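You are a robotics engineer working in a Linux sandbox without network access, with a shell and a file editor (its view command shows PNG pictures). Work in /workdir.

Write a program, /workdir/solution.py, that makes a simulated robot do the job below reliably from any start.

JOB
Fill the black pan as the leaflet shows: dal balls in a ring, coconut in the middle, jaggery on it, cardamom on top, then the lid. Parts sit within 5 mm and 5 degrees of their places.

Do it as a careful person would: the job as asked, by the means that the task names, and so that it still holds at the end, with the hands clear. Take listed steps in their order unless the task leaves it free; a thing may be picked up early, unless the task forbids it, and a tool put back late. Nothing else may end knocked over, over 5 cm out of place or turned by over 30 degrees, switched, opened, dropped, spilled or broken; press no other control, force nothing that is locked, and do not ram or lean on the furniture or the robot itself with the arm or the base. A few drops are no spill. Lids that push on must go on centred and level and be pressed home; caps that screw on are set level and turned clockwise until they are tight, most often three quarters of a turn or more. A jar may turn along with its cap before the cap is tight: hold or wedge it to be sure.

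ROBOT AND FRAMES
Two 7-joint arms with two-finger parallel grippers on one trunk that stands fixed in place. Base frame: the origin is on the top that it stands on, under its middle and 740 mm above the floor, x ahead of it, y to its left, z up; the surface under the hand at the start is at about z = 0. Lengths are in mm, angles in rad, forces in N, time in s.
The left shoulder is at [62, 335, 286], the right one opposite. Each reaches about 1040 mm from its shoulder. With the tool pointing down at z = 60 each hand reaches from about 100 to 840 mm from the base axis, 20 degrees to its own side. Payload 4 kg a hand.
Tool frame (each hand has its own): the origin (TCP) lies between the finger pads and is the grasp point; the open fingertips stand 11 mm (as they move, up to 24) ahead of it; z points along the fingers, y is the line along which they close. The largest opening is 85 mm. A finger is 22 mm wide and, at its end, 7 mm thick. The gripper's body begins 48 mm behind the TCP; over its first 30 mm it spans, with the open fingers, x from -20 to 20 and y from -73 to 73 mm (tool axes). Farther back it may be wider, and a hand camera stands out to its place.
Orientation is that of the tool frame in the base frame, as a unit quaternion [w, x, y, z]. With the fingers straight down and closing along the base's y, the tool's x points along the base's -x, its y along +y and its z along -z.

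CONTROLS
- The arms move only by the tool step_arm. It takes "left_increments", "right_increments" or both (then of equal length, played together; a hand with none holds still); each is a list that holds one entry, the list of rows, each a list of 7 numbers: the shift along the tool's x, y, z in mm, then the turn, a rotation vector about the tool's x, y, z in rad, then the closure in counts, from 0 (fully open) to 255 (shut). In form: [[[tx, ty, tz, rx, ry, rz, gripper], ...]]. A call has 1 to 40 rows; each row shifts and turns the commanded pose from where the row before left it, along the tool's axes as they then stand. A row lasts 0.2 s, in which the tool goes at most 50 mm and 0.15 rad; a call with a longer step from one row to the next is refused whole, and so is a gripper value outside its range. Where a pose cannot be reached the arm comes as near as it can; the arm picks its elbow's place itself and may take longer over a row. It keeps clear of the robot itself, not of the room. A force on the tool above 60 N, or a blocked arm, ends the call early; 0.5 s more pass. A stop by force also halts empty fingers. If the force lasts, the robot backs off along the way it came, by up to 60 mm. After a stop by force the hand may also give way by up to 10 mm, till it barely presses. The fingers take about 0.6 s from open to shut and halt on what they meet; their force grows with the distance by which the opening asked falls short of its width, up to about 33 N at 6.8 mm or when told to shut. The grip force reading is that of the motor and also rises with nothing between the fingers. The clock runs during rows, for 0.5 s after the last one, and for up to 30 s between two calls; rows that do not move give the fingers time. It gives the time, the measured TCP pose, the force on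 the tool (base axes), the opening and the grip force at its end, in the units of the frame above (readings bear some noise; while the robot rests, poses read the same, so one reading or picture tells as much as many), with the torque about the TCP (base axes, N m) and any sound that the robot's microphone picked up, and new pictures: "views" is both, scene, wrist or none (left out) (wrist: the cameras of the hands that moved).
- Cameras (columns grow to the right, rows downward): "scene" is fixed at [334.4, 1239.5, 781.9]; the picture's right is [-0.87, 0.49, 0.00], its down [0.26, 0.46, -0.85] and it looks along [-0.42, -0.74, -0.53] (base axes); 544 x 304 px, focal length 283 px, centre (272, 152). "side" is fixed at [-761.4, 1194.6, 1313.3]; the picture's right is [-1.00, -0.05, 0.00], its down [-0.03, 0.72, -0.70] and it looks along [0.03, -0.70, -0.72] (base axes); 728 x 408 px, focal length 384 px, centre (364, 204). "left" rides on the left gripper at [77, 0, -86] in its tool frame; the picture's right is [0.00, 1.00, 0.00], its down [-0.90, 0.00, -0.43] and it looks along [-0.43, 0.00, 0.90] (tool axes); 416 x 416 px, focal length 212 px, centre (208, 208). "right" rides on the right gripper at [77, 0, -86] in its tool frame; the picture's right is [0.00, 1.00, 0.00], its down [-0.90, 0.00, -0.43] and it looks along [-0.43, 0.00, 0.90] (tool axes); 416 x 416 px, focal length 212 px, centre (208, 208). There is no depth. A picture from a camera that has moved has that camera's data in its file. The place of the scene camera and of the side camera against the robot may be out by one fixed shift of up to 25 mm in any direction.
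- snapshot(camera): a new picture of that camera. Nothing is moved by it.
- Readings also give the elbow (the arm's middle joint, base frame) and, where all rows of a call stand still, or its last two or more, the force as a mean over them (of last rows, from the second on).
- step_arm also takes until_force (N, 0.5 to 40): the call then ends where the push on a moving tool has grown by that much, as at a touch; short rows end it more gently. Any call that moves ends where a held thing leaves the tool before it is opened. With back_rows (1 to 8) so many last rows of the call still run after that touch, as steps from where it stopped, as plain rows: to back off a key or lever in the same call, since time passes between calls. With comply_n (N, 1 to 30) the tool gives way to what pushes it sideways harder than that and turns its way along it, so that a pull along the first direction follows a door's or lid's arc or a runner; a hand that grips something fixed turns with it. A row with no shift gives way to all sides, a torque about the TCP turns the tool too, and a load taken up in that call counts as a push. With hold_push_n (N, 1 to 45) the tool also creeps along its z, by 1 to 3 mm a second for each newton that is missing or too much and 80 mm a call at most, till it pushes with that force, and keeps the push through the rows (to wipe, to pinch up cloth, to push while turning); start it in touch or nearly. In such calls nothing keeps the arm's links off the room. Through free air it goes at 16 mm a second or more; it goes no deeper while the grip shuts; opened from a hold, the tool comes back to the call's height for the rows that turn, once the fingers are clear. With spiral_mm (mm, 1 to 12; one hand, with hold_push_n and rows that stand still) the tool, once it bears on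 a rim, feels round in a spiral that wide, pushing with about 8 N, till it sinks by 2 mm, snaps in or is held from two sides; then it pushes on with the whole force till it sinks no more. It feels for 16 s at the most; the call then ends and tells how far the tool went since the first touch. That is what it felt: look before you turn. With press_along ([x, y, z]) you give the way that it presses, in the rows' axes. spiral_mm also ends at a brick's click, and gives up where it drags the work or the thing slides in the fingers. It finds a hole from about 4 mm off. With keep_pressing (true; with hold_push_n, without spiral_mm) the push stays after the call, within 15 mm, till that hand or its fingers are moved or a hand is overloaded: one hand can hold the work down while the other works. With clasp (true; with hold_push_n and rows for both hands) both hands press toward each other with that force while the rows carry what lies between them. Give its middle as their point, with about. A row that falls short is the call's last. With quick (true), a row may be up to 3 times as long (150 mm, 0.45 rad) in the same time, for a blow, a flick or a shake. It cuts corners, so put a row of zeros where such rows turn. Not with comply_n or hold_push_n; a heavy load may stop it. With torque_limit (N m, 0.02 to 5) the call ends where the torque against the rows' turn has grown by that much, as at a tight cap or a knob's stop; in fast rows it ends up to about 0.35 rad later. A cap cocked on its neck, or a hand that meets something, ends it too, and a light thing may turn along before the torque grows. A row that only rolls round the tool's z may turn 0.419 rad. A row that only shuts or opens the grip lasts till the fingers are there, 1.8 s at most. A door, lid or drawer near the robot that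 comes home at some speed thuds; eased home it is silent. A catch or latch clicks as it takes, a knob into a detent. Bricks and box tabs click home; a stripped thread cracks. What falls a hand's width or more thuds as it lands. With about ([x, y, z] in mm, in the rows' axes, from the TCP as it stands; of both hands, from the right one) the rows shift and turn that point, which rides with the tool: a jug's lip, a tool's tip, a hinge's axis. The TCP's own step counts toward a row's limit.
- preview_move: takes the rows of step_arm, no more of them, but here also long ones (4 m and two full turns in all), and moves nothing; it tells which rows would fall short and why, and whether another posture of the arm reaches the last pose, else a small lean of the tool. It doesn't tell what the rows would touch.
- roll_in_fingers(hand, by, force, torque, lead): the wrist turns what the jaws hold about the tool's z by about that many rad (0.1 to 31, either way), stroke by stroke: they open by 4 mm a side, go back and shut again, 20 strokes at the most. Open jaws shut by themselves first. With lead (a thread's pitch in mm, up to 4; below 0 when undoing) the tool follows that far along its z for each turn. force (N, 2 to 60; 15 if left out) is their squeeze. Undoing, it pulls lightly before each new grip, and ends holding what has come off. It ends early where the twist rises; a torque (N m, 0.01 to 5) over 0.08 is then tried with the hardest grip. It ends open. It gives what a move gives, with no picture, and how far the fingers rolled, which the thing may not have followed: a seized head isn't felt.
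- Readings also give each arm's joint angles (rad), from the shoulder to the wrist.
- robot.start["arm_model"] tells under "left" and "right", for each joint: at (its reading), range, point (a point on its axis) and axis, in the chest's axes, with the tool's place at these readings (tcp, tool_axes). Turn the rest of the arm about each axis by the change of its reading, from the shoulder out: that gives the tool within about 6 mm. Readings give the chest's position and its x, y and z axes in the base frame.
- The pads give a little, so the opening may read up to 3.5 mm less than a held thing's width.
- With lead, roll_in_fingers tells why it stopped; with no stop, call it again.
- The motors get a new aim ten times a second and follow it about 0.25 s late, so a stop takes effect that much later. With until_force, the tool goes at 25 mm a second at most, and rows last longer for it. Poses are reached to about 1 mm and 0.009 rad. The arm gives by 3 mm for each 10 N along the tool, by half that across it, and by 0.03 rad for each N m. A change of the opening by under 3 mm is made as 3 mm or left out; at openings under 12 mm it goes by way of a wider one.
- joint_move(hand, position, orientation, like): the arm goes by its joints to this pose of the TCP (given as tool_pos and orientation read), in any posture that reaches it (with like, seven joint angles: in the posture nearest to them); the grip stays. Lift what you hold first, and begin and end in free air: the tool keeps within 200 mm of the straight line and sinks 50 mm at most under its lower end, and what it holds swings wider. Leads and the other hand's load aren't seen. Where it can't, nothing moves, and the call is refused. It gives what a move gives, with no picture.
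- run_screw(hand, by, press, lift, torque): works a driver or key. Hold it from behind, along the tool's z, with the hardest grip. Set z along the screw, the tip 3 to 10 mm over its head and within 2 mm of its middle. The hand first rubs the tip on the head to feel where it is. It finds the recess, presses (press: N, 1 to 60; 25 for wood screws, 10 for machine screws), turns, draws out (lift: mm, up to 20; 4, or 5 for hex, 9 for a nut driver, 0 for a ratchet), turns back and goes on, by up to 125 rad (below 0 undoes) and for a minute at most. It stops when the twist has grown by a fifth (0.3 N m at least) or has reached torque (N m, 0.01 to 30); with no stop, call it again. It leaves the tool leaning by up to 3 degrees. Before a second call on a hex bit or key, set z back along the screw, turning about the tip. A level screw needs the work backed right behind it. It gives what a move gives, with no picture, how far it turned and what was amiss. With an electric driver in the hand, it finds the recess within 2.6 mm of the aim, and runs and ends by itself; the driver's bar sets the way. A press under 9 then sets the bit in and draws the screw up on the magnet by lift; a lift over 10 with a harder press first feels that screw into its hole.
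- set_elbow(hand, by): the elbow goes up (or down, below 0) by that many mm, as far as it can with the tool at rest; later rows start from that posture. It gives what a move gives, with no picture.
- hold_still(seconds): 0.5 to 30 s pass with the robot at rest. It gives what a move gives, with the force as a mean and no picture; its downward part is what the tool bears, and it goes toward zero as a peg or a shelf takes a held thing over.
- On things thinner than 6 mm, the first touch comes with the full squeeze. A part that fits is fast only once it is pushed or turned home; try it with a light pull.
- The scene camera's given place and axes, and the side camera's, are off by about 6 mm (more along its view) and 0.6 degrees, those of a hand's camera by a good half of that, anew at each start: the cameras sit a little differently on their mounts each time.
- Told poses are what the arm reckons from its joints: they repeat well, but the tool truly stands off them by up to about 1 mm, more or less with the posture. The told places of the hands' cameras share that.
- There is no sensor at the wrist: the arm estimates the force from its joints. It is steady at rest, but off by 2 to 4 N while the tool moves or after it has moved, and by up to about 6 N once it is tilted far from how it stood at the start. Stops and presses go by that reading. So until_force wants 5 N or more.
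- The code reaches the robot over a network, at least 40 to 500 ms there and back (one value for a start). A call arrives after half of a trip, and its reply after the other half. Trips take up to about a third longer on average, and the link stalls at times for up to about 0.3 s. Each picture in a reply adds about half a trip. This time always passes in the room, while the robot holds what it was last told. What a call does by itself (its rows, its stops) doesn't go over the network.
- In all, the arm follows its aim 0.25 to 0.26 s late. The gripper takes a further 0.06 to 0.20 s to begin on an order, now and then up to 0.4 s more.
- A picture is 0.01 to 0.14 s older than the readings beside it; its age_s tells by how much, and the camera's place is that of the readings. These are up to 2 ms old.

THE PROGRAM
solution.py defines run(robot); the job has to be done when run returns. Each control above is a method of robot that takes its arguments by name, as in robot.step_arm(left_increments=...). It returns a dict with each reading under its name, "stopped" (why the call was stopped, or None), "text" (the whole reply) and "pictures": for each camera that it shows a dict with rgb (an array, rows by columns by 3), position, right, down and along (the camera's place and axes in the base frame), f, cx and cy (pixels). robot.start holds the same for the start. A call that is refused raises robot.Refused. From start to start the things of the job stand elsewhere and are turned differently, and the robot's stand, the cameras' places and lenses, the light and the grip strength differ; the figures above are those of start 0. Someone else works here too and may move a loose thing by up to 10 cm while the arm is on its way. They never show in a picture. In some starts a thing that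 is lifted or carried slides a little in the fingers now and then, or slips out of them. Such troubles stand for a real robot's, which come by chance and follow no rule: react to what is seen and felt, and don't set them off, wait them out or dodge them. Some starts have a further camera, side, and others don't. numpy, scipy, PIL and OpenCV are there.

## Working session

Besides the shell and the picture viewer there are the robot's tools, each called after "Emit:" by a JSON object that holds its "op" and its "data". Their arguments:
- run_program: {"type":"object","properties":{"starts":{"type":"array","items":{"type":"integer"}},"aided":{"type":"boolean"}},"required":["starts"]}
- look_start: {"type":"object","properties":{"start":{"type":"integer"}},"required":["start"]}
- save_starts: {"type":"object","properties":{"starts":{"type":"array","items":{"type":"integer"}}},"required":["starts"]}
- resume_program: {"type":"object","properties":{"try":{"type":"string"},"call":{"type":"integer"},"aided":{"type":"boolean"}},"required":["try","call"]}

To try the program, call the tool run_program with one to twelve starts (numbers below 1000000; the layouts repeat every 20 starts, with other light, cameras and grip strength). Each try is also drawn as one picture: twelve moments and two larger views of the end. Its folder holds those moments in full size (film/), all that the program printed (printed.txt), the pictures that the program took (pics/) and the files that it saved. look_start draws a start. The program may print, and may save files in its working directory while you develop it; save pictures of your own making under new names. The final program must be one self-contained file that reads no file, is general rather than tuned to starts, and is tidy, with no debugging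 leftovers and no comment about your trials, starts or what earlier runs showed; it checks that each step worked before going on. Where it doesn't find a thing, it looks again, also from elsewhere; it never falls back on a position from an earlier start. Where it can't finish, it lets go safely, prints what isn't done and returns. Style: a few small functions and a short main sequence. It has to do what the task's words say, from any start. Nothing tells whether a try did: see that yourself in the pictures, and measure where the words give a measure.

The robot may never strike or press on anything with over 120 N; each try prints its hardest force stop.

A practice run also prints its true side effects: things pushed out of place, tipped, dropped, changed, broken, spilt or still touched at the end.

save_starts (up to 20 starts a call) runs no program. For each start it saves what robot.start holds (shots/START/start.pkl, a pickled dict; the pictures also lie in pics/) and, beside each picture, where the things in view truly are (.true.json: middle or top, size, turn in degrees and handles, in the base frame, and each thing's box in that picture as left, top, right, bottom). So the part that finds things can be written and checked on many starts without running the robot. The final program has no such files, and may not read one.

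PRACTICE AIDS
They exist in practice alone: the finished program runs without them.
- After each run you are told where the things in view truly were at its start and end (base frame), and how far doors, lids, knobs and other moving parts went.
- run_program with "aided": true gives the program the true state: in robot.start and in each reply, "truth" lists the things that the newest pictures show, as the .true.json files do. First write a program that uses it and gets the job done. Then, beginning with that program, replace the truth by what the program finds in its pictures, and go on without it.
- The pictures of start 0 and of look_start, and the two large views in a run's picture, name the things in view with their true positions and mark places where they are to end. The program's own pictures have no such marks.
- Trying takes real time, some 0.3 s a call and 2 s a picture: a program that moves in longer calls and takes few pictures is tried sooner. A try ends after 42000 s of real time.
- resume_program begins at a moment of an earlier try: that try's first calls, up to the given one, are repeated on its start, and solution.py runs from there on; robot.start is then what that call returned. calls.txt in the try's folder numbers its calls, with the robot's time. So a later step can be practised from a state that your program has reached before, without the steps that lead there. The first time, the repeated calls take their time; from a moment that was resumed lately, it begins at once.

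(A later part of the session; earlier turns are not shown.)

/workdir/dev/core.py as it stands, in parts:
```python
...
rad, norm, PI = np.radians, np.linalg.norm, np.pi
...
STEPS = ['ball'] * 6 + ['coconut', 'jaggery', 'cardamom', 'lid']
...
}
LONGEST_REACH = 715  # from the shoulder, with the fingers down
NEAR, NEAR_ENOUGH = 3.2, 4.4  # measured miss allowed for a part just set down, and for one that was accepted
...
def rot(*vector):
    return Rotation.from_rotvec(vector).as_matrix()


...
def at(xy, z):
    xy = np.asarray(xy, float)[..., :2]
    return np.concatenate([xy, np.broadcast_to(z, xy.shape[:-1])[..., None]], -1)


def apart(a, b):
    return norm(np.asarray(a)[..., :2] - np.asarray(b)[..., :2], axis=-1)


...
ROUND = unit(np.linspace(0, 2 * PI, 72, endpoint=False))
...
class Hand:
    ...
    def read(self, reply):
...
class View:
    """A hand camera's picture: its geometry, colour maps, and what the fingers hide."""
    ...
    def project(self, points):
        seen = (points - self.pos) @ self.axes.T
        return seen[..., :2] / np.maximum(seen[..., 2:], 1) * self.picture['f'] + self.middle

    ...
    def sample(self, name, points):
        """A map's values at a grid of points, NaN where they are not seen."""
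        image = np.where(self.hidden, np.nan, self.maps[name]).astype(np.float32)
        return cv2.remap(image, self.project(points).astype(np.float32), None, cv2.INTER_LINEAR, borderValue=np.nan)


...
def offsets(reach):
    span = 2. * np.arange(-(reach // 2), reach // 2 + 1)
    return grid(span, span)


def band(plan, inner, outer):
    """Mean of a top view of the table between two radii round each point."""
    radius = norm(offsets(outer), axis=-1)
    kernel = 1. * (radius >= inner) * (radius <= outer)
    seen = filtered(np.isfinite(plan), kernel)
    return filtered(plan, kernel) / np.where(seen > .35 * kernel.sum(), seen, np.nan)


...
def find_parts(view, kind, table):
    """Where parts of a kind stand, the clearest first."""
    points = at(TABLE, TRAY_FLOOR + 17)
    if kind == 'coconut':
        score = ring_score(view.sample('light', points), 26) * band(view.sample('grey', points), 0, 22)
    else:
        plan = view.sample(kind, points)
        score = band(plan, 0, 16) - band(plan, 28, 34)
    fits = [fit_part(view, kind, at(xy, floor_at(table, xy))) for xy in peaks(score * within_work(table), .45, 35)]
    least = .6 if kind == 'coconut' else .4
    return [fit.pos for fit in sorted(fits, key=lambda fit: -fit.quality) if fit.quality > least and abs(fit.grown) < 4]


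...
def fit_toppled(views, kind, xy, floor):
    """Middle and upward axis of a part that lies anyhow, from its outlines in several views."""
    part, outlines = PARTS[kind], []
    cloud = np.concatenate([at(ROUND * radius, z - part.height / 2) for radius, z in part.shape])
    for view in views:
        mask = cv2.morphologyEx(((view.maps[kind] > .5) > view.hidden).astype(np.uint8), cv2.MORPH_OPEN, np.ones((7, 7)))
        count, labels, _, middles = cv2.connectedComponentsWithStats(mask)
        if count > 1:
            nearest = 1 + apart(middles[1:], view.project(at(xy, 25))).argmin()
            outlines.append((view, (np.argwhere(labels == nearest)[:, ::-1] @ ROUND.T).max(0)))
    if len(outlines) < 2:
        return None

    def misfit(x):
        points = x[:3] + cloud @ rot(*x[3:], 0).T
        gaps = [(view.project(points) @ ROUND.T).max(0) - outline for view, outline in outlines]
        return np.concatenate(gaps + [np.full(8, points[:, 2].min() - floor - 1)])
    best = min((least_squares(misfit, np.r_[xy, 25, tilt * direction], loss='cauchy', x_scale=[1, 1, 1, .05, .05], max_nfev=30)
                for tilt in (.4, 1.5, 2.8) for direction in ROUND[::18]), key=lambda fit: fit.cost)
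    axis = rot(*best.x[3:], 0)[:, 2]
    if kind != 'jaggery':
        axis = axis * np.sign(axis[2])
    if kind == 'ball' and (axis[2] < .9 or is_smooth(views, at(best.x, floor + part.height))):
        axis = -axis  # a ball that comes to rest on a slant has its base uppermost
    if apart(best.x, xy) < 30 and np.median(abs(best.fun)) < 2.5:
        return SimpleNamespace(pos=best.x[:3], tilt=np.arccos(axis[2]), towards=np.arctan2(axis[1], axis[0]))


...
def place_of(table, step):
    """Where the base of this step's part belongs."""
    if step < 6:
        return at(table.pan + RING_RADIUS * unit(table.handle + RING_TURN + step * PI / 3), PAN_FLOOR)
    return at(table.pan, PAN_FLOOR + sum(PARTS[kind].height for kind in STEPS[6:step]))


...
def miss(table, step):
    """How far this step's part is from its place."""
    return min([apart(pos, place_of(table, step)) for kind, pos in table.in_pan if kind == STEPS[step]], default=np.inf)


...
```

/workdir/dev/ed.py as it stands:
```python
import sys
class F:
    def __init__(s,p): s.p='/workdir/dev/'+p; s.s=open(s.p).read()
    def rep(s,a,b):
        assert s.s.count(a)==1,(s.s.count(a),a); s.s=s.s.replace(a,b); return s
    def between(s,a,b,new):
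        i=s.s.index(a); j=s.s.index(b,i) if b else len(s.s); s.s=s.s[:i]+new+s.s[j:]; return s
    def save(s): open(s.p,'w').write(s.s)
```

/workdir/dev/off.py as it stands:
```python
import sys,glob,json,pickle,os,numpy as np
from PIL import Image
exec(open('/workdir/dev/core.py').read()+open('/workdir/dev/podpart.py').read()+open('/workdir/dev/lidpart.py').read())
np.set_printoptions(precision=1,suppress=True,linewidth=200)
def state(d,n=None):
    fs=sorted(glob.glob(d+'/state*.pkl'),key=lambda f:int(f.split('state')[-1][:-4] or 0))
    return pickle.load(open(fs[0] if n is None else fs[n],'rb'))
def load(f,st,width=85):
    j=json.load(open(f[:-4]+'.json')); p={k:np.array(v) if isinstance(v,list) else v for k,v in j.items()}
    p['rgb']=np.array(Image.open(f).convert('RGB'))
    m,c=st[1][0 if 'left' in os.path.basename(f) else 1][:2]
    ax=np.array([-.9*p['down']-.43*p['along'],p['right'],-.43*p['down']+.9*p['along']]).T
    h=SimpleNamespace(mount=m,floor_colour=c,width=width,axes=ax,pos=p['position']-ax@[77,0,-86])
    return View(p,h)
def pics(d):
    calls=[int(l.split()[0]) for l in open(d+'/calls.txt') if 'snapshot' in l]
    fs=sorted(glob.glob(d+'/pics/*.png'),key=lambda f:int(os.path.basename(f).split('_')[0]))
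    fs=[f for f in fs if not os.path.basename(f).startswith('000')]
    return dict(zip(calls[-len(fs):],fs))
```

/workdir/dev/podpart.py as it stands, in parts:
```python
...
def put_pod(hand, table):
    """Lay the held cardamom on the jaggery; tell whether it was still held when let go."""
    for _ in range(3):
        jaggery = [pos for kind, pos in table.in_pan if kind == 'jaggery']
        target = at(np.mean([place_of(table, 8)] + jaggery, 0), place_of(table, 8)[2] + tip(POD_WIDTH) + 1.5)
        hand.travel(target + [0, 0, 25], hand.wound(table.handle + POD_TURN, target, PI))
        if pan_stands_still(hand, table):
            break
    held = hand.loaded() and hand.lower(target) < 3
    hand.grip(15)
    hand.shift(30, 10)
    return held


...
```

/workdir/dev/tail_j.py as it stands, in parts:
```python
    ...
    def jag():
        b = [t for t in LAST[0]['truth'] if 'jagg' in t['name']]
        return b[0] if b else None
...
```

```bash
cd /workdir; cat > /tmp/j2.py <<'E'
exec(open('/workdir/dev/off.py').read())
def mk(p,m,c,width=70):
    ax=np.array([-.9*np.array(p['down'])-.43*np.array(p['along']),p['right'],-.43*np.array(p['down'])+.9*np.array(p['along'])]).T
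    return View(p,SimpleNamespace(mount=m,floor_colour=c,width=width,axes=ax,pos=p['position']-ax@[77,0,-86]))
S=[]
for b,ps,m,c in pickle.load(open('runs/052_start102/jag.pkl','rb'))[:5]:
    S.append((b['tilt'],np.array(b['centre'][:2]),[mk(p,m,c) for p in ps]))
import re
for d in sorted(glob.glob('runs/04[1-9]_*')):
    if not os.path.exists(d+'/trace.txt'): continue
    for l in open(d+'/trace.txt'):
        m=re.match(r'(\d+) +fit_toppled \(jaggery \[ *(\S+) +(\S+?) *\]',l)
        if m and int(m[1])<450:
            P=pics(d); ks=[k for k in P if k<=int(m[1])][-4:]
            S.append((d[5:]+'@'+m[1],np.array([float(m[2]),float(m[3])]),[load(P[k],state(d,3),56) for k in ks]))
pickle.dump([(t,xy,[(v.picture,v.pos,v.axes,v.maps['jaggery'],v.hidden) for v in vs]) for t,xy,vs in S],open('/tmp/js.pkl','wb'))
def outl(views,xy,kind='jaggery',th=.5):
    o=[]
    for view in views:
        mask = cv2.morphologyEx(((view.maps[kind] > th) > view.hidden).astype(np.uint8), cv2.MORPH_OPEN, np.ones((7, 7)))
        count, labels, _, middles = cv2.connectedComponentsWithStats(mask)
        nearest = 1 + apart(middles[1:], view.project(at(xy, 25))).argmin()
        o.append((view, (np.argwhere(labels == nearest)[:, ::-1] @ ROUND.T).max(0)))
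    return o
for t,xy,vs in S:
    o=outl(vs,xy); line=f'{t}: '
    for shape in ([(20.3,1),(16.3,21)],):
        cloud = np.concatenate([at(ROUND * r, z - 11) for r, z in shape])
        def misfit(x):
            points = x[:3] + cloud @ rot(*x[3:], 0).T
            gaps = [(view.project(points) @ ROUND.T).max(0) - outline for view, outline in o]
            return np.concatenate(gaps + [np.full(8, points[:, 2].min() - 4.2 - 1)])
        best = min((least_squares(misfit, np.r_[xy, 25, tilt * d], loss='cauchy', x_scale=[1, 1, 1, .05, .05], max_nfev=30) for tilt in (.4, 1.5, 2.8) for d in ROUND[::18]), key=lambda f: f.cost)
        line+='free %.2f c%.0f '%(np.arccos(rot(*best.x[3:],0)[2,2]),best.cost)
        for tl in (0,PI):
            f=least_squares(lambda x:misfit(np.r_[x,tl,0]),np.r_[xy,15],loss='cauchy'); line+=' | %.0f c%.0f mean %.2f'%(tl,f.cost,np.median(f.fun))
    if not isinstance(t,str) and t in (0,180) or isinstance(t,str):
        tl=PI if t==180 else 0
        def mf(x):
            cl=np.concatenate([at(ROUND*x[2],-10),at(ROUND*x[3],10)])@rot(tl,0,0).T+[x[0],x[1],15.2]
            return np.concatenate([(v.project(cl)@ROUND.T).max(0)-ol for v,ol in o])
        f=least_squares(mf,np.r_[xy,20,17],loss='cauchy'); line+='  shape '+str(f.x[2:])+' c%.0f'%f.cost
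    print(line)
E
python3 /tmp/j2.py
```

```text
0: free 0.75 c130  | 0 c138 mean 0.69 | 3 c154 mean 0.66  shape [18.2 16.3] c87
99: free 1.67 c123  | 0 c281 mean 2.22 | 3 c235 mean 1.71
99: free 1.69 c108  | 0 c271 mean 2.05 | 3 c217 mean 1.51
180: free 3.14 c81  | 0 c162 mean 0.95 | 3 c81 mean 0.34  shape [19.6 15.8] c67
180: free 3.14 c74  | 0 c155 mean 1.03 | 3 c74 mean 0.36  shape [19.6 16. ] c64
044_start75@258: free 1.56 c150  | 0 c222 mean 0.59 | 3 c212 mean 0.22  shape [17.2 20. ] c211
044_start75@313: free 3.14 c120  | 0 c123 mean 0.92 | 3 c120 mean 0.74  shape [18.2 16.1] c35
049_start102@284: free 0.73 c141  | 0 c144 mean 0.64 | 3 c154 mean 0.72  shape [18.1 16.3] c83
049_start102@364: free 1.61 c185  | 0 c201 mean 1.17 | 3 c211 mean 1.41  shape [17.  15.7] c98
049_start102@434: free 1.30 c216  | 0 c244 mean 1.77 | 3 c272 mean 2.33  shape [16.4 14.8] c89
049_start107@256: free 0.07 c124  | 0 c130 mean 0.59 | 3 c145 mean 0.55  shape [18.4 16.5] c79
```

```bash
cd /workdir; sed -i 's/for shape in (\[(20.3,1),(16.3,21)\],):/for shape in ([(19.3,1),(16.1,21)],[(18.8,1),(16.1,21)],[(19.3,3),(16.1,21)]):/; s/line+=.free %.2f c%.0f .%/line+="\\n     free %.2f c%.0f "%/' /tmp/j2.py; python3 /tmp/j2.py; grep -E "toppled|tip_over|jaggery|SCORE" runs/044_start75/trace.txt | cut -c1-160
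```

```text
0: 
     free 0.08 c96  | 0 c102 mean 0.32 | 3 c125 mean 0.17
     free 0.08 c83  | 0 c91 mean 0.26 | 3 c119 mean -0.05
     free 0.13 c87  | 0 c100 mean 0.28 | 3 c125 mean -0.01  shape [18.2 16.3] c87
99: 
     free 1.66 c93  | 0 c244 mean 1.57 | 3 c206 mean 1.08
     free 1.65 c88  | 0 c226 mean 1.38 | 3 c197 mean 0.86
     free 1.66 c79  | 0 c223 mean 1.38 | 3 c195 mean 0.93
99: 
     free 1.68 c80  | 0 c230 mean 1.43 | 3 c188 mean 0.88
     free 1.68 c79  | 0 c212 mean 1.20 | 3 c180 mean 0.62
     free 1.70 c82  | 0 c209 mean 1.17 | 3 c180 mean 0.60
180: 
     free 3.11 c68  | 0 c130 mean 0.36 | 3 c69 mean 0.02
     free 3.08 c75  | 0 c122 mean 0.10 | 3 c78 mean -0.17
     free 3.04 c72  | 0 c115 mean 0.12 | 3 c76 mean -0.17  shape [19.6 15.8] c67
180: 
     free 3.10 c64  | 0 c121 mean 0.37 | 3 c66 mean -0.05
     free 3.06 c71  | 0 c115 mean 0.02 | 3 c77 mean -0.29
     free 3.03 c70  | 0 c109 mean 0.06 | 3 c77 mean -0.29  shape [19.6 16. ] c64
044_start75@258: 
     free 1.52 c153  | 0 c221 mean 0.14 | 3 c217 mean -0.07
     free 1.51 c157  | 0 c223 mean -0.09 | 3 c222 mean -0.15
     free 1.43 c156  | 0 c221 mean -0.02 | 3 c223 mean -0.09  shape [17.2 20. ] c211
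044_start75@313: 
     free 0.05 c64  | 0 c66 mean 0.49 | 3 c82 mean 0.23
     free 0.06 c42  | 0 c46 mean 0.30 | 3 c72 mean 0.06
     free 0.13 c48  | 0 c60 mean 0.39 | 3 c79 mean 0.07  shape [18.2 16.1] c35
049_start102@284: 
     free 0.08 c98  | 0 c104 mean 0.40 | 3 c124 mean 0.17
     free 0.08 c82  | 0 c90 mean 0.33 | 3 c118 mean -0.04
     free 0.13 c88  | 0 c100 mean 0.33 | 3 c123 mean -0.05  shape [18.1 16.3] c83
049_start102@364: 
     free 0.45 c149  | 0 c152 mean 0.88 | 3 c165 mean 0.80
     free 0.02 c132  | 0 c132 mean 0.70 | 3 c147 mean 0.54
     free 0.40 c129  | 0 c141 mean 0.82 | 3 c149 mean 0.65  shape [17.  15.7] c98
049_start102@434: 
     free 0.47 c190  | 0 c199 mean 1.41 | 3 c208 mean 1.53
     free 0.46 c169  | 0 c180 mean 1.30 | 3 c188 mean 1.25
     free 0.56 c169  | 0 c184 mean 1.08 | 3 c190 mean 1.30  shape [16.4 14.8] c89
049_start107@256: 
     free 0.09 c86  | 0 c95 mean 0.35 | 3 c121 mean 0.06
     free 0.08 c76  | 0 c84 mean 0.14 | 3 c117 mean -0.08
     free 0.14 c83  | 0 c96 mean 0.24 | 3 c123 mean -0.11  shape [18.4 16.5] c79
234  pick (R T jaggery [ 336.8 -313.3    4.2] 0) -> True
258  fit_toppled (jaggery [358.3 -75.7] 0.00) -> <pos=[353.9 -83.3  22.8] tilt=1.39 towards=-1.86>
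291  tip_over (L T 23.00 1.12) -> None
313  fit_toppled (jaggery [ 397.  -344.1] 4.20) -> <pos=[ 397.  -343.9   16.5] tilt=0.08 towards=-0.83>
324  pick (R T jaggery [ 397.  -344.1    4.2] 0) -> True
SCORE balls 2.0 2.8 1.1 0.2 0.4 1.5 z22 t0 | coc 1.4 z15 t0 | jag 1.4 z36 t0 | car 1.5 z51 t0 y0 | lid 1.7 z76 t0 y0
```

```bash
cd /workdir; python3 - <<'E'
import sys; sys.path.insert(0,'dev')
from ed import F
f=F('core.py')
f.rep("    cloud = np.concatenate([at(ROUND * radius, z - part.height / 2) for radius, z in part.shape])\n","    shape = JAGGERY_IN_SHADE if kind == 'jaggery' else part.shape\n    cloud = np.concatenate([at(ROUND * radius, z - part.height / 2) for radius, z in shape])\n")
f.rep("LONGEST_REACH = 715","JAGGERY_IN_SHADE = [(18.8, 1), (16.1, 21)]  # seen from the side, its dark foot looks narrower than it is\nLONGEST_REACH = 715")
f.save()
E
grep -v -E " grip |elbow" runs/049_start103/trace.txt | cut -c1-150 | awk '$1>=130 && $1<=480' | head -50
```

```text
133  choose_part (R T 3) -> [ 430.9 -237.1    4.2]
143  pick (R T ball [ 430.9 -237.1    4.2] 0) -> True
148  put (R T 3 [ 430.9 -237.1    4.2]) -> None
152     pan [367.7  32.8] 43.23 off [ 1.4  1.4  0.9  0.7 68.7 69.1 99.  99. ] 
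156  choose_part (R T 4) -> [ 355.5 -237.3    4.2]
159  pick (R T ball [ 355.5 -237.3    4.2] 0) -> False
162     pan [367.6  33. ] 43.24 off [ 1.4  1.3  0.8  0.7 68.7 69.  99.  99. ] 
166  choose_part (R T 4) -> [ 281.1 -237.4    4.2]
176  pick (R T ball [ 281.1 -237.4    4.2] 1) -> True
184  put (R T 4 [ 281.1 -237.4    4.2]) -> None
188     pan [367.4  33. ] 43.21 off [ 1.3  1.4  0.8  0.7  0.7 68.3 99.  99. ] 
192  choose_part (R T 5) -> [ 419.3 -169.8    4.2]
210  fit_toppled (ball [ 419.3 -169.8] 4.20) -> <pos=[ 419.3 -169.5   18.2] tilt=3.14 towards=-2.76>
232  STOP 5 (left hand): the held thing left the tool; the commanded pose is now
245  tip_over (L T [ 419.3 -169.5    8.2] 19.93 0.72) -> None
253     pan [367.7  32.8] 43.24 off [ 1.3  1.3  0.8  0.7  0.7 68.4 99.  99. ] 
257  choose_part (R T 5) -> [ 397.3 -267.4    4.2]
275  fit_toppled (ball [ 397.3 -267.4] 4.20) -> <pos=[ 396.1 -265.8   23.2] tilt=2.58 towards=-1.14>
309  tip_over (L T [ 396.1 -265.8   13.2] 22.89 0.72) -> None
317     pan [367.6  33.1] 43.27 off [ 1.3  1.3  0.8  0.7  0.6 68.4 99.  99. ] 
321  choose_part (R T 5) -> [ 375.9 -224.6    4.2]
339  fit_toppled (ball [ 375.9 -224.6] 4.20) -> <pos=[ 374.5 -223.4   23.3] tilt=2.33 towards=-1.34>
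372  tip_over (L T [ 374.5 -223.4   13.3] 23.31 0.72) -> None
378     pan [367.4  33. ] 43.24 off [ 1.2  1.3  0.8  0.7  0.7 68.4 99.  99. ] 
382  choose_part (R T 5) -> [ 397.6 -269.1    4.2]
400  fit_toppled (ball [ 397.6 -269.1] 4.20) -> <pos=[ 396.1 -268.2   24. ] tilt=1.73 towards=-1.11>
433  tip_over (L T [ 396.1 -268.2   14. ] 20.04 1.12) -> None
438     pan [367.7  33.1] 43.20 off [ 1.5  1.4  0.8  0.7  0.6 68.4 99.  99. ] 
442  choose_part (R T 5) -> [ 387.2 -255.8    4.2]
460  fit_toppled (ball [ 387.2 -255.8] 4.20) -> <pos=[ 387.1 -255.5   18.7] tilt=0.00 towards=-2.26>
470  pick (R T ball [ 387.2 -255.8    4.2] 0) -> True
475  put (R T 5 [ 387.2 -255.8    4.2]) -> None
478     pan [367.5  33.1] 43.19 off [ 1.5  1.5  0.9  0.8  0.7  0.6 99.  99. ] 
```

```bash
cd /workdir; grep -v -E " grip |elbow|  pan \[|locate_pod" runs/049_start116/trace.txt | awk '$1>=235' | uniq | sed -E 's/tilt=\[[^]]*\] //; s/pos=\[[^]]*\] yaw/yaw/; s/\(R T \[[^]]*\]\)//; s/ +/ /g' | cut -c1-125 | head -120
```

```text
237 pick (R T coconut [ 373.4 -234.5 4.2] 0) -> True
242 put (R T 6 [ 373.4 -234.5 4.2]) -> None
249 choose_part (R T 7) -> [ 286.7 -212.6 4.2]
264 pick (R T jaggery [ 286.7 -212.6 4.2] 0) -> True
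269 put (R T 7 [ 286.7 -212.6 4.2]) -> None
280 pod_from_above -> <pos=[ 251.2 -321.6 0. ] axis=-0.31>
280 truth ([251.0, -321.0, 4.0], 73.0, 114)
280 plan_pinch () -> <hand=L tips=[ 251.2 -324.6 -0.8] yaw=4.71 opening=28.20 square=False gap=2.87 cost=18.00>
300 set_aside (L T 24.20) -> [348. -52. 4.2]
310 pod_from_above -> <pos=[348.3 -56.6 4.2] axis=1.18>
310 truth ([349.0, -57.0, 8.0], 157.0, 116)
310 plan_pinch () -> <hand=R tips=[348.3 -56.6 3.4] yaw=-1.96 opening=17.00 square=True gap=20.22 cost=0.20>
336 ridge_side (R T) -> 1.00
342 set_aside (R T 24.20 1.43) -> [348. -52. 4.2]
352 pod_from_above (L T [348. -52.]) -> <pos=[346.8 -52.5 4.2] axis=1.43>
352 truth ([346.0, -52.0, 8.0], -8.0, 116)
360 swivel l [0.9 0.6 0. 1.7 0. 0.9 0.2] [ 1. 0.6 -0.1 1.6 0.3 1. 1.1]
360 STOP and): the held thing left the tool; the commanded pose is now the meas
369 tip_over (L T [347.2 -56. 4.2] [ 6.6 -0. 21.3] 17 1.15) -> None
369 roll_over (R T 1.00) -> None
384 pod_from_above -> <pos=[376.4 -81. 4.2] axis=-0.74>
384 truth ([376.0, -81.0, 8.0], 48.0, 116)
384 plan_pinch () -> <hand=R tips=[376.4 -81. 3.4] yaw=-0.74 opening=17.00 square=True gap=21.13 cost=0.07>
397 set_aside (R T 24.20) -> [348.6 -50.5 4.2]
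404 pod_from_above -> <pos=[350.2 -50.3 4.2] axis=-1.32>
404 truth ([350.0, -51.0, 8.0], -166.0, 0)
404 plan_pinch () -> <hand=R tips=[350.2 -50.3 3.4] yaw=-1.32 opening=17.00 square=True gap=18.73 cost=0.07>
429 ridge_side (R T) -> 0
436 put_pod (R T) -> True
442 pod_from_above -> <pos=[336.8 189.7 4.9] axis=1.17>
442 truth ([338.0, 190.0, 9.0], -32.0, 116)
442 plan_pinch () -> <hand=R tips=[332.4 186.4 4.1] yaw=0.64 opening=21.08 square=False gap=0.11 cost=28.70>
450 pick (R T ball [362. 202.6 4.9]) -> True
457 set_aside (R T 25.48) -> [348.6 -50.5 4.2]
463 pod_from_above -> <pos=[338.1 190.8 4.9] axis=1.00>
463 truth ([338.0, 190.0, 9.0], -32.0, 116)
463 make_room (R T <pos=[336.8 189.7 4.9] axis=1.17>) -> <pos=[338.1 190.8 4.9] axis=1.00>
463 plan_pinch () -> <hand=R tips=[341. 195.4 4.1] yaw=-2.14 opening=17.00 square=False gap=4.76 cost=3.60>
478 set_aside (R T 24.20) -> [273.6 -50.2 4.2]
485 choose_part (R T 0) -> [348.9 -49.4 4.2]
503 fit_toppled (ball [348.9 -49.4] 4.20) -> <pos=[349.2 -48.4 20. ] tilt=0.08 towards=-0.83>
515 pick (R T ball [348.9 -49.4 4.2] 0) -> True
523 put (R T 0 [348.9 -49.4 4.2]) -> None
531 pod_from_above -> <pos=[274.4 -56.5 4.2] axis=-1.18>
531 truth ([274.0, -57.0, 8.0], 22.0, 116)
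531 plan_pinch () -> <hand=R tips=[274.4 -56.5 3.4] yaw=-1.18 opening=17.00 square=True gap=21.33 cost=0.07>
557 ridge_side (R T) -> -1.00
563 set_aside (R T 24.20 4.58) -> [348.4 -50.4 4.2]
570 pod_from_above (L T [348.4 -50.4]) -> <pos=[347.1 -50.5 4.2] axis=1.41>
570 truth ([347.0, -51.0, 8.0], -8.0, 116)
586 tip_over (L T [273.8 -56.2 4.2] [ 6.6 0. 21.3] 17 1.15) -> None
586 roll_over (R T -1.00) -> None
600 pod_from_above -> <pos=[ 346.7 -241.6 4.2] axis=0.48>
600 truth ([346.0, -242.0, 8.0], -62.0, 0)
600 plan_pinch () -> <hand=R tips=[ 346.7 -241.6 3.4] yaw=-2.66 opening=17.00 square=True gap=32.48 cost=0.24>
604 STOP 18 (right hand): the force on the tool changed by as much as was asked
626 ridge_side (R T) -> 0
633 put_pod (R T) -> True
639 pod_from_above -> <pos=[342. 179.4 4.9] axis=-0.15>
639 truth ([342.0, 179.0, 9.0], 80.0, 116)
639 plan_pinch () -> <hand=R tips=[334.5 176.5 4.1] yaw=0.37 opening=21.08 square=False gap=0.20 cost=29.70>
650 STOP 4 (right hand): the held thing left the tool; the commanded pose is no
653 pick (R T ball [361.9 201.8 4.9]) -> False
660 pod_from_above -> <pos=[340.8 179.3 4.9] axis=-0.21>
660 truth ([342.0, 179.0, 9.0], 80.0, 116)
660 make_room (R T <pos=[342. 179.4 4.9] axis=-0.15>) -> <pos=[340.8 179.3 4.9] axis=-0.21>
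660 plan_pinch () -> <hand=R tips=[332.8 178.8 4.1] yaw=0.06 opening=18.25 square=False gap=-0.21 cost=28.04>
669 pick (R T ball [366.2 193.9 4.9]) -> True
676 set_aside (R T 25.48) -> [348.4 -50.3 4.2]
682 pod_from_above -> <pos=[342.1 179.5 4.9] axis=-0.15>
682 truth ([342.0, 179.0, 9.0], 80.0, 116)
682 make_room (R T <pos=[340.8 179.3 4.9] axis=-0.21>) -> <pos=[342.1 179.5 4.9] axis=-0.15>
682 plan_pinch () -> <hand=R tips=[345.1 179.1 4.1] yaw=-0.15 opening=17.00 square=False gap=3.63 cost=1.91>
695 set_aside (R T 24.20) -> [273.4 -50. 4.2]
702 choose_part (R T 0) -> [349.1 -50.8 4.2]
720 fit_toppled (ball [349.1 -50.8] 4.20) -> <pos=[348.8 -49.9 19.2] tilt=0.01 towards=0.48>
730 pick (R T ball [349.1 -50.8 4.2] 0) -> True
738 put (R T 0 [349.1 -50.8 4.2]) -> None
746 pod_from_above -> <pos=[274.9 -46.4 4.2] axis=-1.16>
746 truth ([275.0, -47.0, 8.0], 23.0, 116)
746 plan_pinch () -> <hand=R tips=[274.9 -46.4 3.4] yaw=-1.16 opening=17.00 square=True gap=13.47 cost=0.07>
771 ridge_side (R T) -> 1.00
777 set_aside (R T 24.20 1.43) -> [348.3 -50.1 4.2]
784 pod_from_above (L T [348.3 -50.1]) -> <pos=[346.2 -49.7 4.2] axis=1.43>
784 truth ([345.0, -50.0, 8.0], 172.0, 116)
800 tip_over (L T [274.5 -46.1 4.2] [ 6.6 -0. 21.3] 17 1.15) -> None
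800 roll_over (R T 1.00) -> None
815 pod_from_above -> <pos=[ 346.6 -241.4 4.2] axis=0.45>
815 truth ([346.0, -241.0, 8.0], 116.0, 0)
815 plan_pinch () -> <hand=R tips=[ 346.6 -241.4 3.4] yaw=-2.69 opening=17.00 square=True gap=32.34 cost=0.25>
841 ridge_side (R T) -> 0
848 put_pod (R T) -> True
854 pod_from_above -> <pos=[348. 155.3 4.9] axis=0.25>
854 truth ([350.0, 154.0, 8.0], -85.0, 115)
854 plan_pinch () -> <hand=R tips=[345.3 160.1 4.1] yaw=-1.06 opening=28.42 square=False gap=-1.09 cost=35.09>
864 pick (R T ball [361.8 132.4 4.9]) -> True
869 set_aside (R T 25.48) -> [349. -49.9 4.2]
875 pod_from_above -> <pos=[349.3 154.7 4.9] axis=0.09>
875 truth ([350.0, 154.0, 8.0], -85.0, 115)
875 make_room (R T <pos=[348. 155.3 4.9] axis=0.25>) -> <pos=[349.3 154.7 4.9] axis=0.09>
875 plan_pinch () -> <hand=R tips=[349.3 154.7 4.1] yaw=0.09 opening=17.00 square=True gap=5.40 cost=0.16>
888 set_aside (R T 24.20) -> [274. -49.4 4.2]
895 choose_part (R T 5) -> [349.2 -50.3 4.2]
913 fit_toppled (ball [349.2 -50.3] 4.20) -> <pos=[348.9 -48.6 20. ] tilt=0.05 towards=-1.03>
926 pick (R T ball [349.2 -50.3 4.2] 0) -> True
931 put (R T 5 [349.2 -50.3 4.2]) -> None
938 pod_from_above -> <pos=[275.4 -49.2 4.2] axis=-1.17>
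938 truth ([276.0, -50.0, 7.0], -158.0, 115)
938 plan_pinch () -> <hand=R tips=[275.4 -49.2 3.4] yaw=-1.17 opening=17.00 square=True gap=16.28 cost=0.07>
962 ridge_side (R T) -> 1.00
968 set_aside (R T 24.20 1.44) -> [348.8 -49.7 4.2]
976 pod_from_above (L T [348.8 -49.7]) -> <pos=[348.8 -49.1 4.2] axis=1.42>
976 truth ([348.0, -49.0, 7.0], -7.0, 115)
992 tip_over (L T [275.1 -48.5 4.2] [ 6.6 0. 21.3] 17 1.15) -> None
992 roll_over (R T 1.00) -> None
1003 pod_from_above -> None
1003 truth ([346.0, -241.0, 8.0], -64.0, 0)
1009 pod_from_above -> <pos=[ 346.4 -241. 4.2] axis=0.45>
1009 truth ([346.0, -241.0, 8.0], -64.0, 0)
1009 plan_pinch () -> <hand=R tips=[ 346.4 -241. 3.4] yaw=-2.70 opening=17.00 square=True gap=34.11 cost=0.25>
```

```bash
cd /workdir; awk '($1>=404 && $1<=440) || ($1>=626 && $1<=637) || ($1>=841 && $1<=852) || ($1>=1009 && $1<=1052)' runs/049_start116/trace.txt | grep -v -E "elbow|plan_pinch" | cut -c1-130; cat > /tmp/p1.py <<'E'
exec(open('/workdir/dev/off.py').read())
d='runs/049_start116'; P=pics(d)
ks=[k for k in P if 420<k<440 or 618<k<637 or 834<k<852 or 1026<k<1050]
print(ks)
ims=[]
for k in ks:
    im=np.array(Image.open(P[k]).convert('RGB'))
    im=np.clip(255*(im/255.)**.6,0,255).astype(np.uint8)
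    c=im[140:340,108:308]; c=cv2.resize(c,None,fx=1.6,fy=1.6,interpolation=cv2.INTER_CUBIC); cv2.putText(c,str(k),(5,20),0,.7,(255,0,0),2); ims.append(c)
while len(ims)%3: ims.append(0*ims[0])
Image.fromarray(np.vstack([np.hstack(ims[i:i+3]) for i in range(0,len(ims),3)])).save('/tmp/p1.png')
E
python3 /tmp/p1.py
```

```text
404   pod_from_above (R T [349.5 -49.2   4.2]) -> <pos=[350.2 -50.3   4.2] axis=-1.32>
404      truth ([350.0, -51.0, 8.0], -166.0, 0)
404  locate_pod (R T) -> <pos=[350.2 -50.3   4.2] axis=-1.32>
409  grip 5.50 8.40 21.70 [350.3 -50.   28. ] -75 j3 -0.05
429  ridge_side (R T) -> 0
435   grip 15 15.20 0.00 [323.3 180.2  72.8] -1 j3 -0.15
436  put_pod (R T) -> True
439     pan [301.3 169.2] 43.97 off [0.3 0.6 1.4 2.3 1.9 1.7 1.4 0.6] 
626  ridge_side (R T) -> 0
632   grip 15 14.80 0.20 [322.4 180.   71.9] -1 j3 -0.16
633  put_pod (R T) -> True
636     pan [301.4 169.2] 43.94 off [0.8 0.6 1.4 2.3 1.9 1.5 1.4 0.5] 
841  ridge_side (R T) -> 0
847   grip 15 14.80 0.10 [332.9 168.   72.4] -1 j3 -0.14
848  put_pod (R T) -> True
851     pan [301.  169.1] 43.93 off [0.2 0.6 1.6 2.3 2.3 2.  1.4 0.7] 
1009   pod_from_above (R T [ 346.3 -240.4    4.2]) -> <pos=[ 346.4 -241.     4.2] axis=0.45>
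1009      truth ([346.0, -241.0, 8.0], -64.0, 0)
1009  locate_pod (R T) -> <pos=[ 346.4 -241.     4.2] axis=0.45>
1014  grip 5.50 8.00 24.50 [ 346.9 -240.6   28. ] -155 j3 -0.03
1035  ridge_side (R T) -> 0
1041   grip 15 14.80 0.10 [301.5 168.9  73.1] -1 j3 -0.17
1042  put_pod (R T) -> True
1045     pan [301.3 169.2] 43.95 off [0.2 0.5 1.5 2.2 1.9 0.6 1.4 0.7] 
1048   pod_from_above (R T [310.1 162.9   4.9]) -> <pos=[302.6 169.7  46.9] axis=-0.01>
1048      truth ([303.0, 169.0, 51.0], 89.0, 0)
1048  locate_pod (R T) -> <pos=[302.6 169.7  46.9] axis=-0.01>
[423, 433, 439, 620, 630, 636, 835, 845, 851, 1029, 1039, 1045, 1048]
```

View /tmp/p1.png

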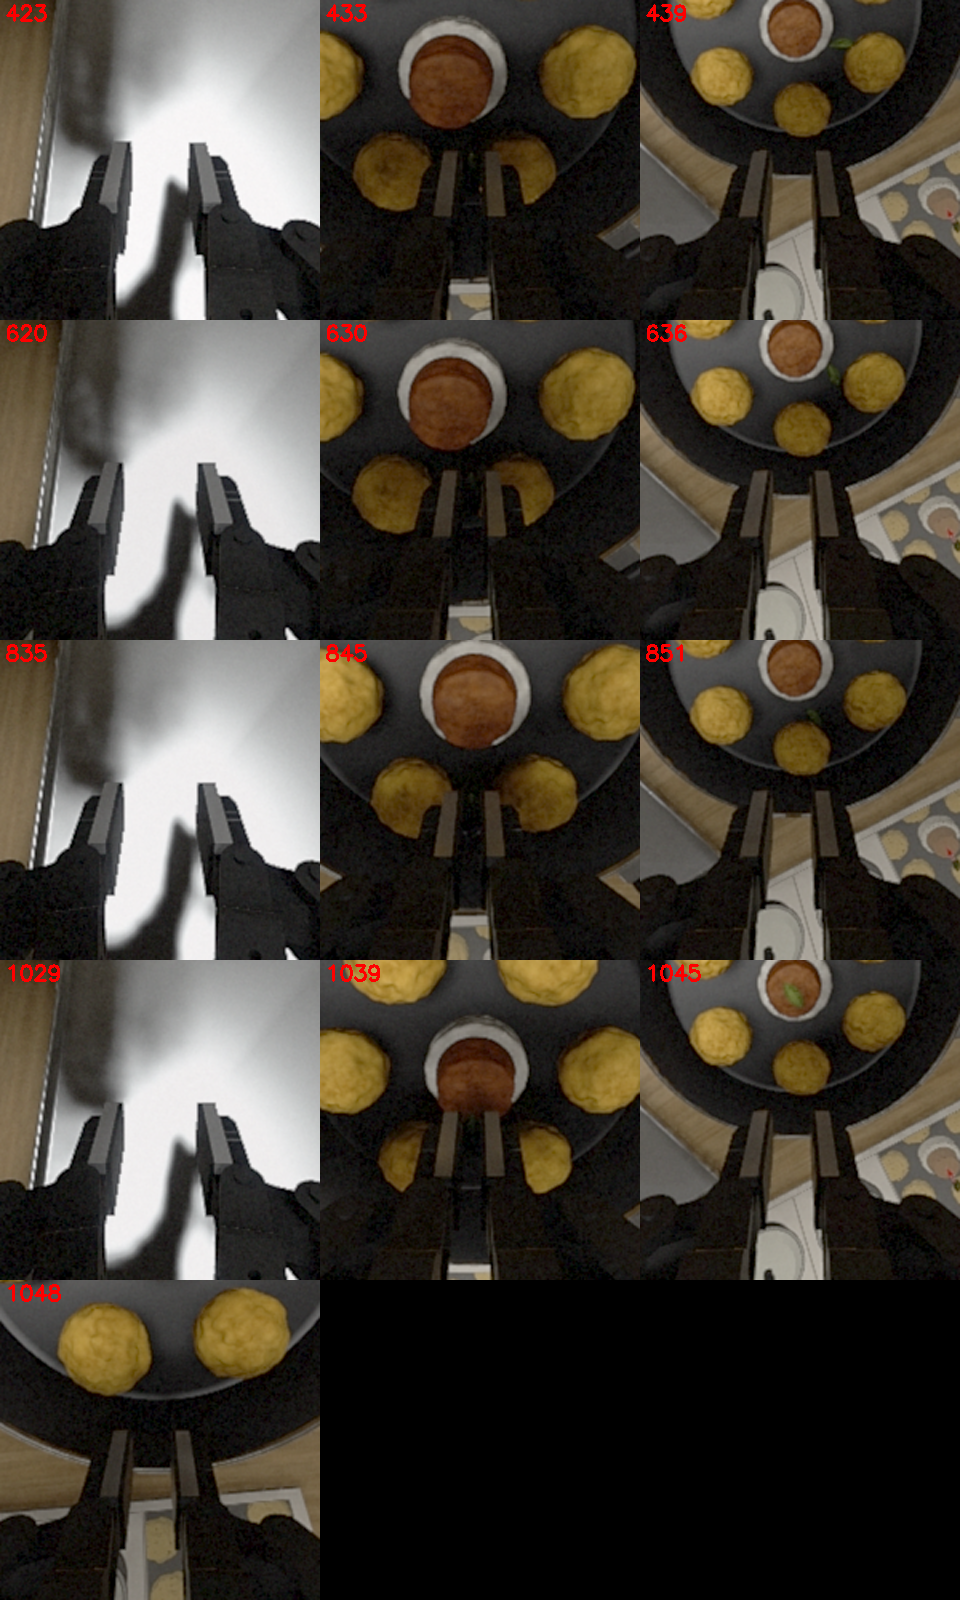

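```bash
cd /workdir; cat > /tmp/c1.py <<'E'
exec(open('/workdir/dev/off.py').read())
for d in sorted(glob.glob('runs/04[1459]_*')):
    fs=glob.glob(d+'/state*.pkl')
    if not fs: continue
    P=pics(d); R={'ball':[],'jaggery':[]}; false=0; n=0
    for f in fs:
        st=pickle.load(open(f,'rb')); t=st[0]; k=st[2]
        if k not in P or miss(t,7)>5: continue
        n+=1; false+=sum(kk=='jaggery' and apart(p,t.pan)>20 for kk,p in t.in_pan)
        if n>2: continue
        v=load(P[k],st,40); c=st[1][1][1]
        b=np.log(v.rgb*c[1]/c+4); v.maps['red']=b[...,0]-b[...,1]
        for s in range(8):
            if s!=6 and miss(t,s)<5:
                pts=place_of(t,s)+at(offsets(8),25)
                R[STEPS[s]].append([np.nanmean(v.sample(m,pts)) for m in ('red','ball','jaggery')])
    if n:
        B,J=np.array(R['ball']),np.array(R['jaggery'])
        print(d[5:],'false',false,'/',n,'ball red %.2f-%.2f bm %.2f jm %.2f'%(np.nanmin(B[:,0]),np.nanmax(B[:,0]),np.nanmin(B[:,1]),np.nanmax(B[:,2])),'| jag red %.2f bm %.2f jm %.2f'%(J[:,0].min(),J[:,1].max(),J[:,2].min()))
E
python3 /tmp/c1.py 2>&1 | grep -v Warn | tail -42
```

```text
041_start12 false 0 / 2 ball red 0.32-0.35 bm 1.00 jm 0.22 | jag red 0.33 bm 0.34 jm 0.48
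041_start41 false 0 / 4 ball red 0.32-0.35 bm 1.00 jm 0.19 | jag red 0.26 bm 0.25 jm 0.40
041_start42 false 0 / 3 ball red 0.32-0.35 bm 1.00 jm 0.21 | jag red 0.27 bm 0.30 jm 0.39
041_start43 false 0 / 3 ball red 0.32-0.35 bm 1.00 jm 0.19 | jag red 0.60 bm 0.06 jm 1.00
041_start44 false 0 / 4 ball red 0.31-0.35 bm 1.00 jm 0.20 | jag red 0.27 bm 0.28 jm 0.43
041_start47 false 0 / 4 ball red 0.34-0.36 bm 1.00 jm 0.22 | jag red 0.31 bm 0.26 jm 0.49
041_start50 false 0 / 4 ball red 0.34-0.35 bm 1.00 jm 0.21 | jag red 0.60 bm 0.04 jm 1.00
041_start53 false 0 / 6 ball red 0.33-0.35 bm 1.00 jm 0.20 | jag red 0.60 bm 0.06 jm 1.00
041_start54 false 0 / 4 ball red 0.33-0.35 bm 0.99 jm 0.20 | jag red 0.60 bm 0.04 jm 1.00
041_start57 false 0 / 3 ball red 0.32-0.35 bm 1.00 jm 0.18 | jag red 0.29 bm 0.28 jm 0.44
044_start60 false 0 / 6 ball red 0.30-0.37 bm 1.00 jm 0.27 | jag red 0.30 bm 0.23 jm 0.46
044_start65 false 0 / 15 ball red 0.33-0.36 bm 1.00 jm 0.24 | jag red 0.59 bm 0.07 jm 0.99
044_start66 false 1 / 10 ball red 0.36-0.39 bm 1.00 jm 0.37 | jag red 0.64 bm 0.01 jm 1.00
044_start72 false 0 / 2 ball red 0.32-0.35 bm 0.99 jm 0.21 | jag red 0.29 bm 0.20 jm 0.44
044_start75 false 0 / 3 ball red 0.33-0.37 bm 1.00 jm 0.26 | jag red 0.31 bm 0.20 jm 0.48
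045_start81 false 0 / 3 ball red 0.34-0.36 bm 1.00 jm 0.24 | jag red 0.59 bm 0.06 jm 1.00
045_start82 false 0 / 41 ball red 0.34-0.36 bm 0.99 jm 0.26 | jag red 0.58 bm 0.01 jm 1.00
045_start83 false 0 / 3 ball red 0.34-0.37 bm 1.00 jm 0.26 | jag red 0.30 bm 0.26 jm 0.46
045_start86 false 0 / 2 ball red 0.32-0.34 bm 1.00 jm 0.16 | jag red 0.30 bm 0.24 jm 0.47
045_start87 false 0 / 4 ball red 0.33-0.36 bm 1.00 jm 0.25 | jag red 0.28 bm 0.23 jm 0.44
045_start90 false 0 / 4 ball red 0.34-0.36 bm 1.00 jm 0.22 | jag red 0.61 bm 0.05 jm 0.99
045_start94 false 0 / 6 ball red 0.33-0.35 bm 1.00 jm 0.21 | jag red 0.59 bm 0.06 jm 0.99
045_start96 false 0 / 6 ball red 0.35-0.37 bm 1.00 jm 0.29 | jag red 0.32 bm 0.22 jm 0.48
045_start98 false 0 / 3 ball red 0.36-0.37 bm 1.00 jm 0.28 | jag red 0.34 bm 0.24 jm 0.50
049_start101 false 0 / 3 ball red 0.36-0.38 bm 0.99 jm 0.31 | jag red 0.31 bm 0.20 jm 0.47
049_start103 false 0 / 3 ball red 0.32-0.36 bm 1.00 jm 0.24 | jag red 0.28 bm 0.26 jm 0.43
049_start105 false 0 / 3 ball red 0.34-0.36 bm 1.00 jm 0.24 | jag red 0.30 bm 0.26 jm 0.45
049_start107 false 0 / 4 ball red 0.35-0.37 bm 1.00 jm 0.29 | jag red 0.30 bm 0.21 jm 0.47
049_start109 false 0 / 5 ball red 0.33-0.35 bm 1.00 jm 0.20 | jag red 0.31 bm 0.28 jm 0.47
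049_start110 false 0 / 5 ball red 0.33-0.35 bm 1.00 jm 0.19 | jag red 0.28 bm 0.30 jm 0.41
049_start114 false 0 / 4 ball red 0.32-0.35 bm 1.00 jm 0.18 | jag red 0.30 bm 0.28 jm 0.47
049_start116 false 5 / 21 ball red 0.33-0.37 bm 1.00 jm 0.29 | jag red 0.63 bm 0.04 jm 1.00
049_start118 false 0 / 3 ball red 0.34-0.34 bm 1.00 jm 0.18 | jag red 0.33 bm 0.24 jm 0.49
```

```bash
cd /workdir; python3 - <<'E'
import sys; sys.path.insert(0,'dev')
from ed import F
F('core.py').rep("        plan = view.sample(kind, points)\n        score = band(plan, 0, 16)","        plan = view.sample(kind, points) - (kind == 'jaggery') * view.sample('ball', points)\n        score = band(plan, 0, 16)").save()
F('podpart.py').rep("if kind == 'jaggery']","if kind == 'jaggery' and apart(pos, table.pan) < 6]").save()
E
cat > /tmp/c2.py <<'E'
exec(open('/workdir/dev/off.py').read())
# false jaggery in the pan, and jaggery found on the tray, with the new score
import re
for d in ('runs/049_start116','runs/044_start66'):
    P=pics(d); bad=n=0
    for f in glob.glob(d+'/state*.pkl'):
        st=pickle.load(open(f,'rb')); t=st[0]; k=st[2]
        if k in P and any(kk=='jaggery' and apart(p,t.pan)>20 for kk,p in t.in_pan):
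            n+=1; bad+=any(20<apart(p,t.pan)<110 for p in find_parts(load(P[k],st,30),'jaggery',t))
    print(d,bad,n)
ok=n=0
for d in sorted(glob.glob('runs/04[159]_*')):
    P=pics(d)
    for l in open(d+'/trace.txt'):
        m=re.match(r'(\d+) +choose_part \(R T 7\) -> \[ *(\S+) +(\S+)',l)
        if m and int(m[1]) in P and int(m[1])<300:
            st=state(d,3); r=find_parts(load(P[int(m[1])],st,60),'jaggery',st[0]); n+=1
            ok+=len(r)==1 and apart(r[0],[float(m[2]),float(m[3])])<1.5
print(ok,n)
E
python3 /tmp/c2.py 2>&1 | grep -v -i warn | tail; cat > solution.py <<'E'
def run(robot):
    print([(t['centre'], t['tilt']) for t in robot.snapshot(camera='right').get('truth', []) if 'dal ball' in t['name']])
E
```

```text
runs/049_start116 0 4
runs/044_start66 0 1
30 30
```

Emit:
{"op": "resume_program", "data": {"try": "049_start103", "call": 192, "aided": true}}

```text
start 103: the program ran to its end; ended at 322 s after 1 calls; force stops 0; side effects: none; picture: runs/053_start103/film.png
truly, at the start (base frame, mm): black puran pan middle [403.0, 67.0, 25.0], turned -92.0 degrees; dal ball middle [280.0, -162.0, 21.0], turned 90.0 degrees; dal ball middle [280.0, -237.0, 21.0], turned 140.0 degrees; dal ball middle [355.0, -162.0, 21.0], turned -170.0 degrees; dal ball middle [355.0, -237.0, 21.0], turned -120.0 degrees; dal ball middle [430.0, -161.0, 21.0], turned -70.0 degrees; dal ball middle [430.0, -236.0, 21.0], turned -20.0 degrees; coconut cake middle [421.0, -336.0, 14.0], turned 90.0 degrees; jaggery block middle [334.0, -314.0, 15.0], turned 90.0 degrees; large cardamom middle [318.0, -393.0, 8.0], turned -108.0 degrees; glass lid middle [366.0, 323.0, 34.0], turned -92.0 degrees; ingredient tray middle [356.0,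 -262.0, 9.0], turned -90.0 degrees; puran leaflet middle [637.0, -105.0, 133.0], turned -92.0 degrees; orange t-shirt middle [378.0, -568.0, 36.0], its own corners (two of the hem, then the upper outer ends) [[373.0, -489.0, 5.0], [381.0, -561.0, 5.0], [279.0, -617.0, 5.0], [454.0, -513.0, 5.0]], the middle of its top edge [355.0, -652.0, 9.0], 21% lying open; washing basket middle [368.0, -565.0, 40.0], turned -180.0 degrees
truly, at the end (base frame, mm): black puran pan middle [403.0, 67.0, 25.0], turned -92.0 degrees; dal ball middle [369.0, 102.0, 22.0], turned -3.0 degrees; dal ball middle [364.0, -35.0, 22.0], turned 52.0 degrees; dal ball middle [308.0, 70.0, 22.0], turned -160.0 degrees; dal ball middle [419.0, -169.0, 21.0], turned -119.0 degrees; dal ball middle [429.0, 66.0, 22.0], turned -47.0 degrees; dal ball middle [306.0, 1.0, 22.0], turned 38.0 degrees; coconut cake middle [421.0, -336.0, 14.0], turned 90.0 degrees; jaggery block middle [334.0, -314.0, 15.0], turned 90.0 degrees; large cardamom middle [318.0, -393.0, 8.0], turned -108.0 degrees; glass lid middle [366.0, 323.0, 34.0], turned -92.0 degrees; ingredient tray middle [356.0, -262.0, 9.0], turned -90.0 degrees; red napkin middle [393.0, 579.0, 15.0], its own corners [[360.0, 550.0, 1.0], [303.0, 609.0, 7.0], [362.0, 640.0, 3.0], [485.0, 483.0, 1.0]], 33% lying open; puran leaflet middle [637.0, -105.0, 133.0], turned -92.0 degrees; orange t-shirt middle [378.0, -568.0, 36.0], its own corners (two of the hem, then the upper outer ends) [[373.0, -489.0, 5.0], [381.0, -561.0, 5.0], [279.0, -617.0, 5.0], [454.0, -513.0, 5.0]], the middle of its top edge [355.0, -652.0, 9.0], 21% lying open; washing basket middle [368.0, -565.0, 40.0], turned -180.0 degrees
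[([369.0, 102.0, 22.0], 0), ([364.0, -35.0, 22.0], 0), ([308.0, 70.0, 22.0], 0), ([419.0, -169.0, 21.0], 0), ([429.0, 66.0, 22.0], 0), ([306.0, 1.0, 22.0], 0)]
```

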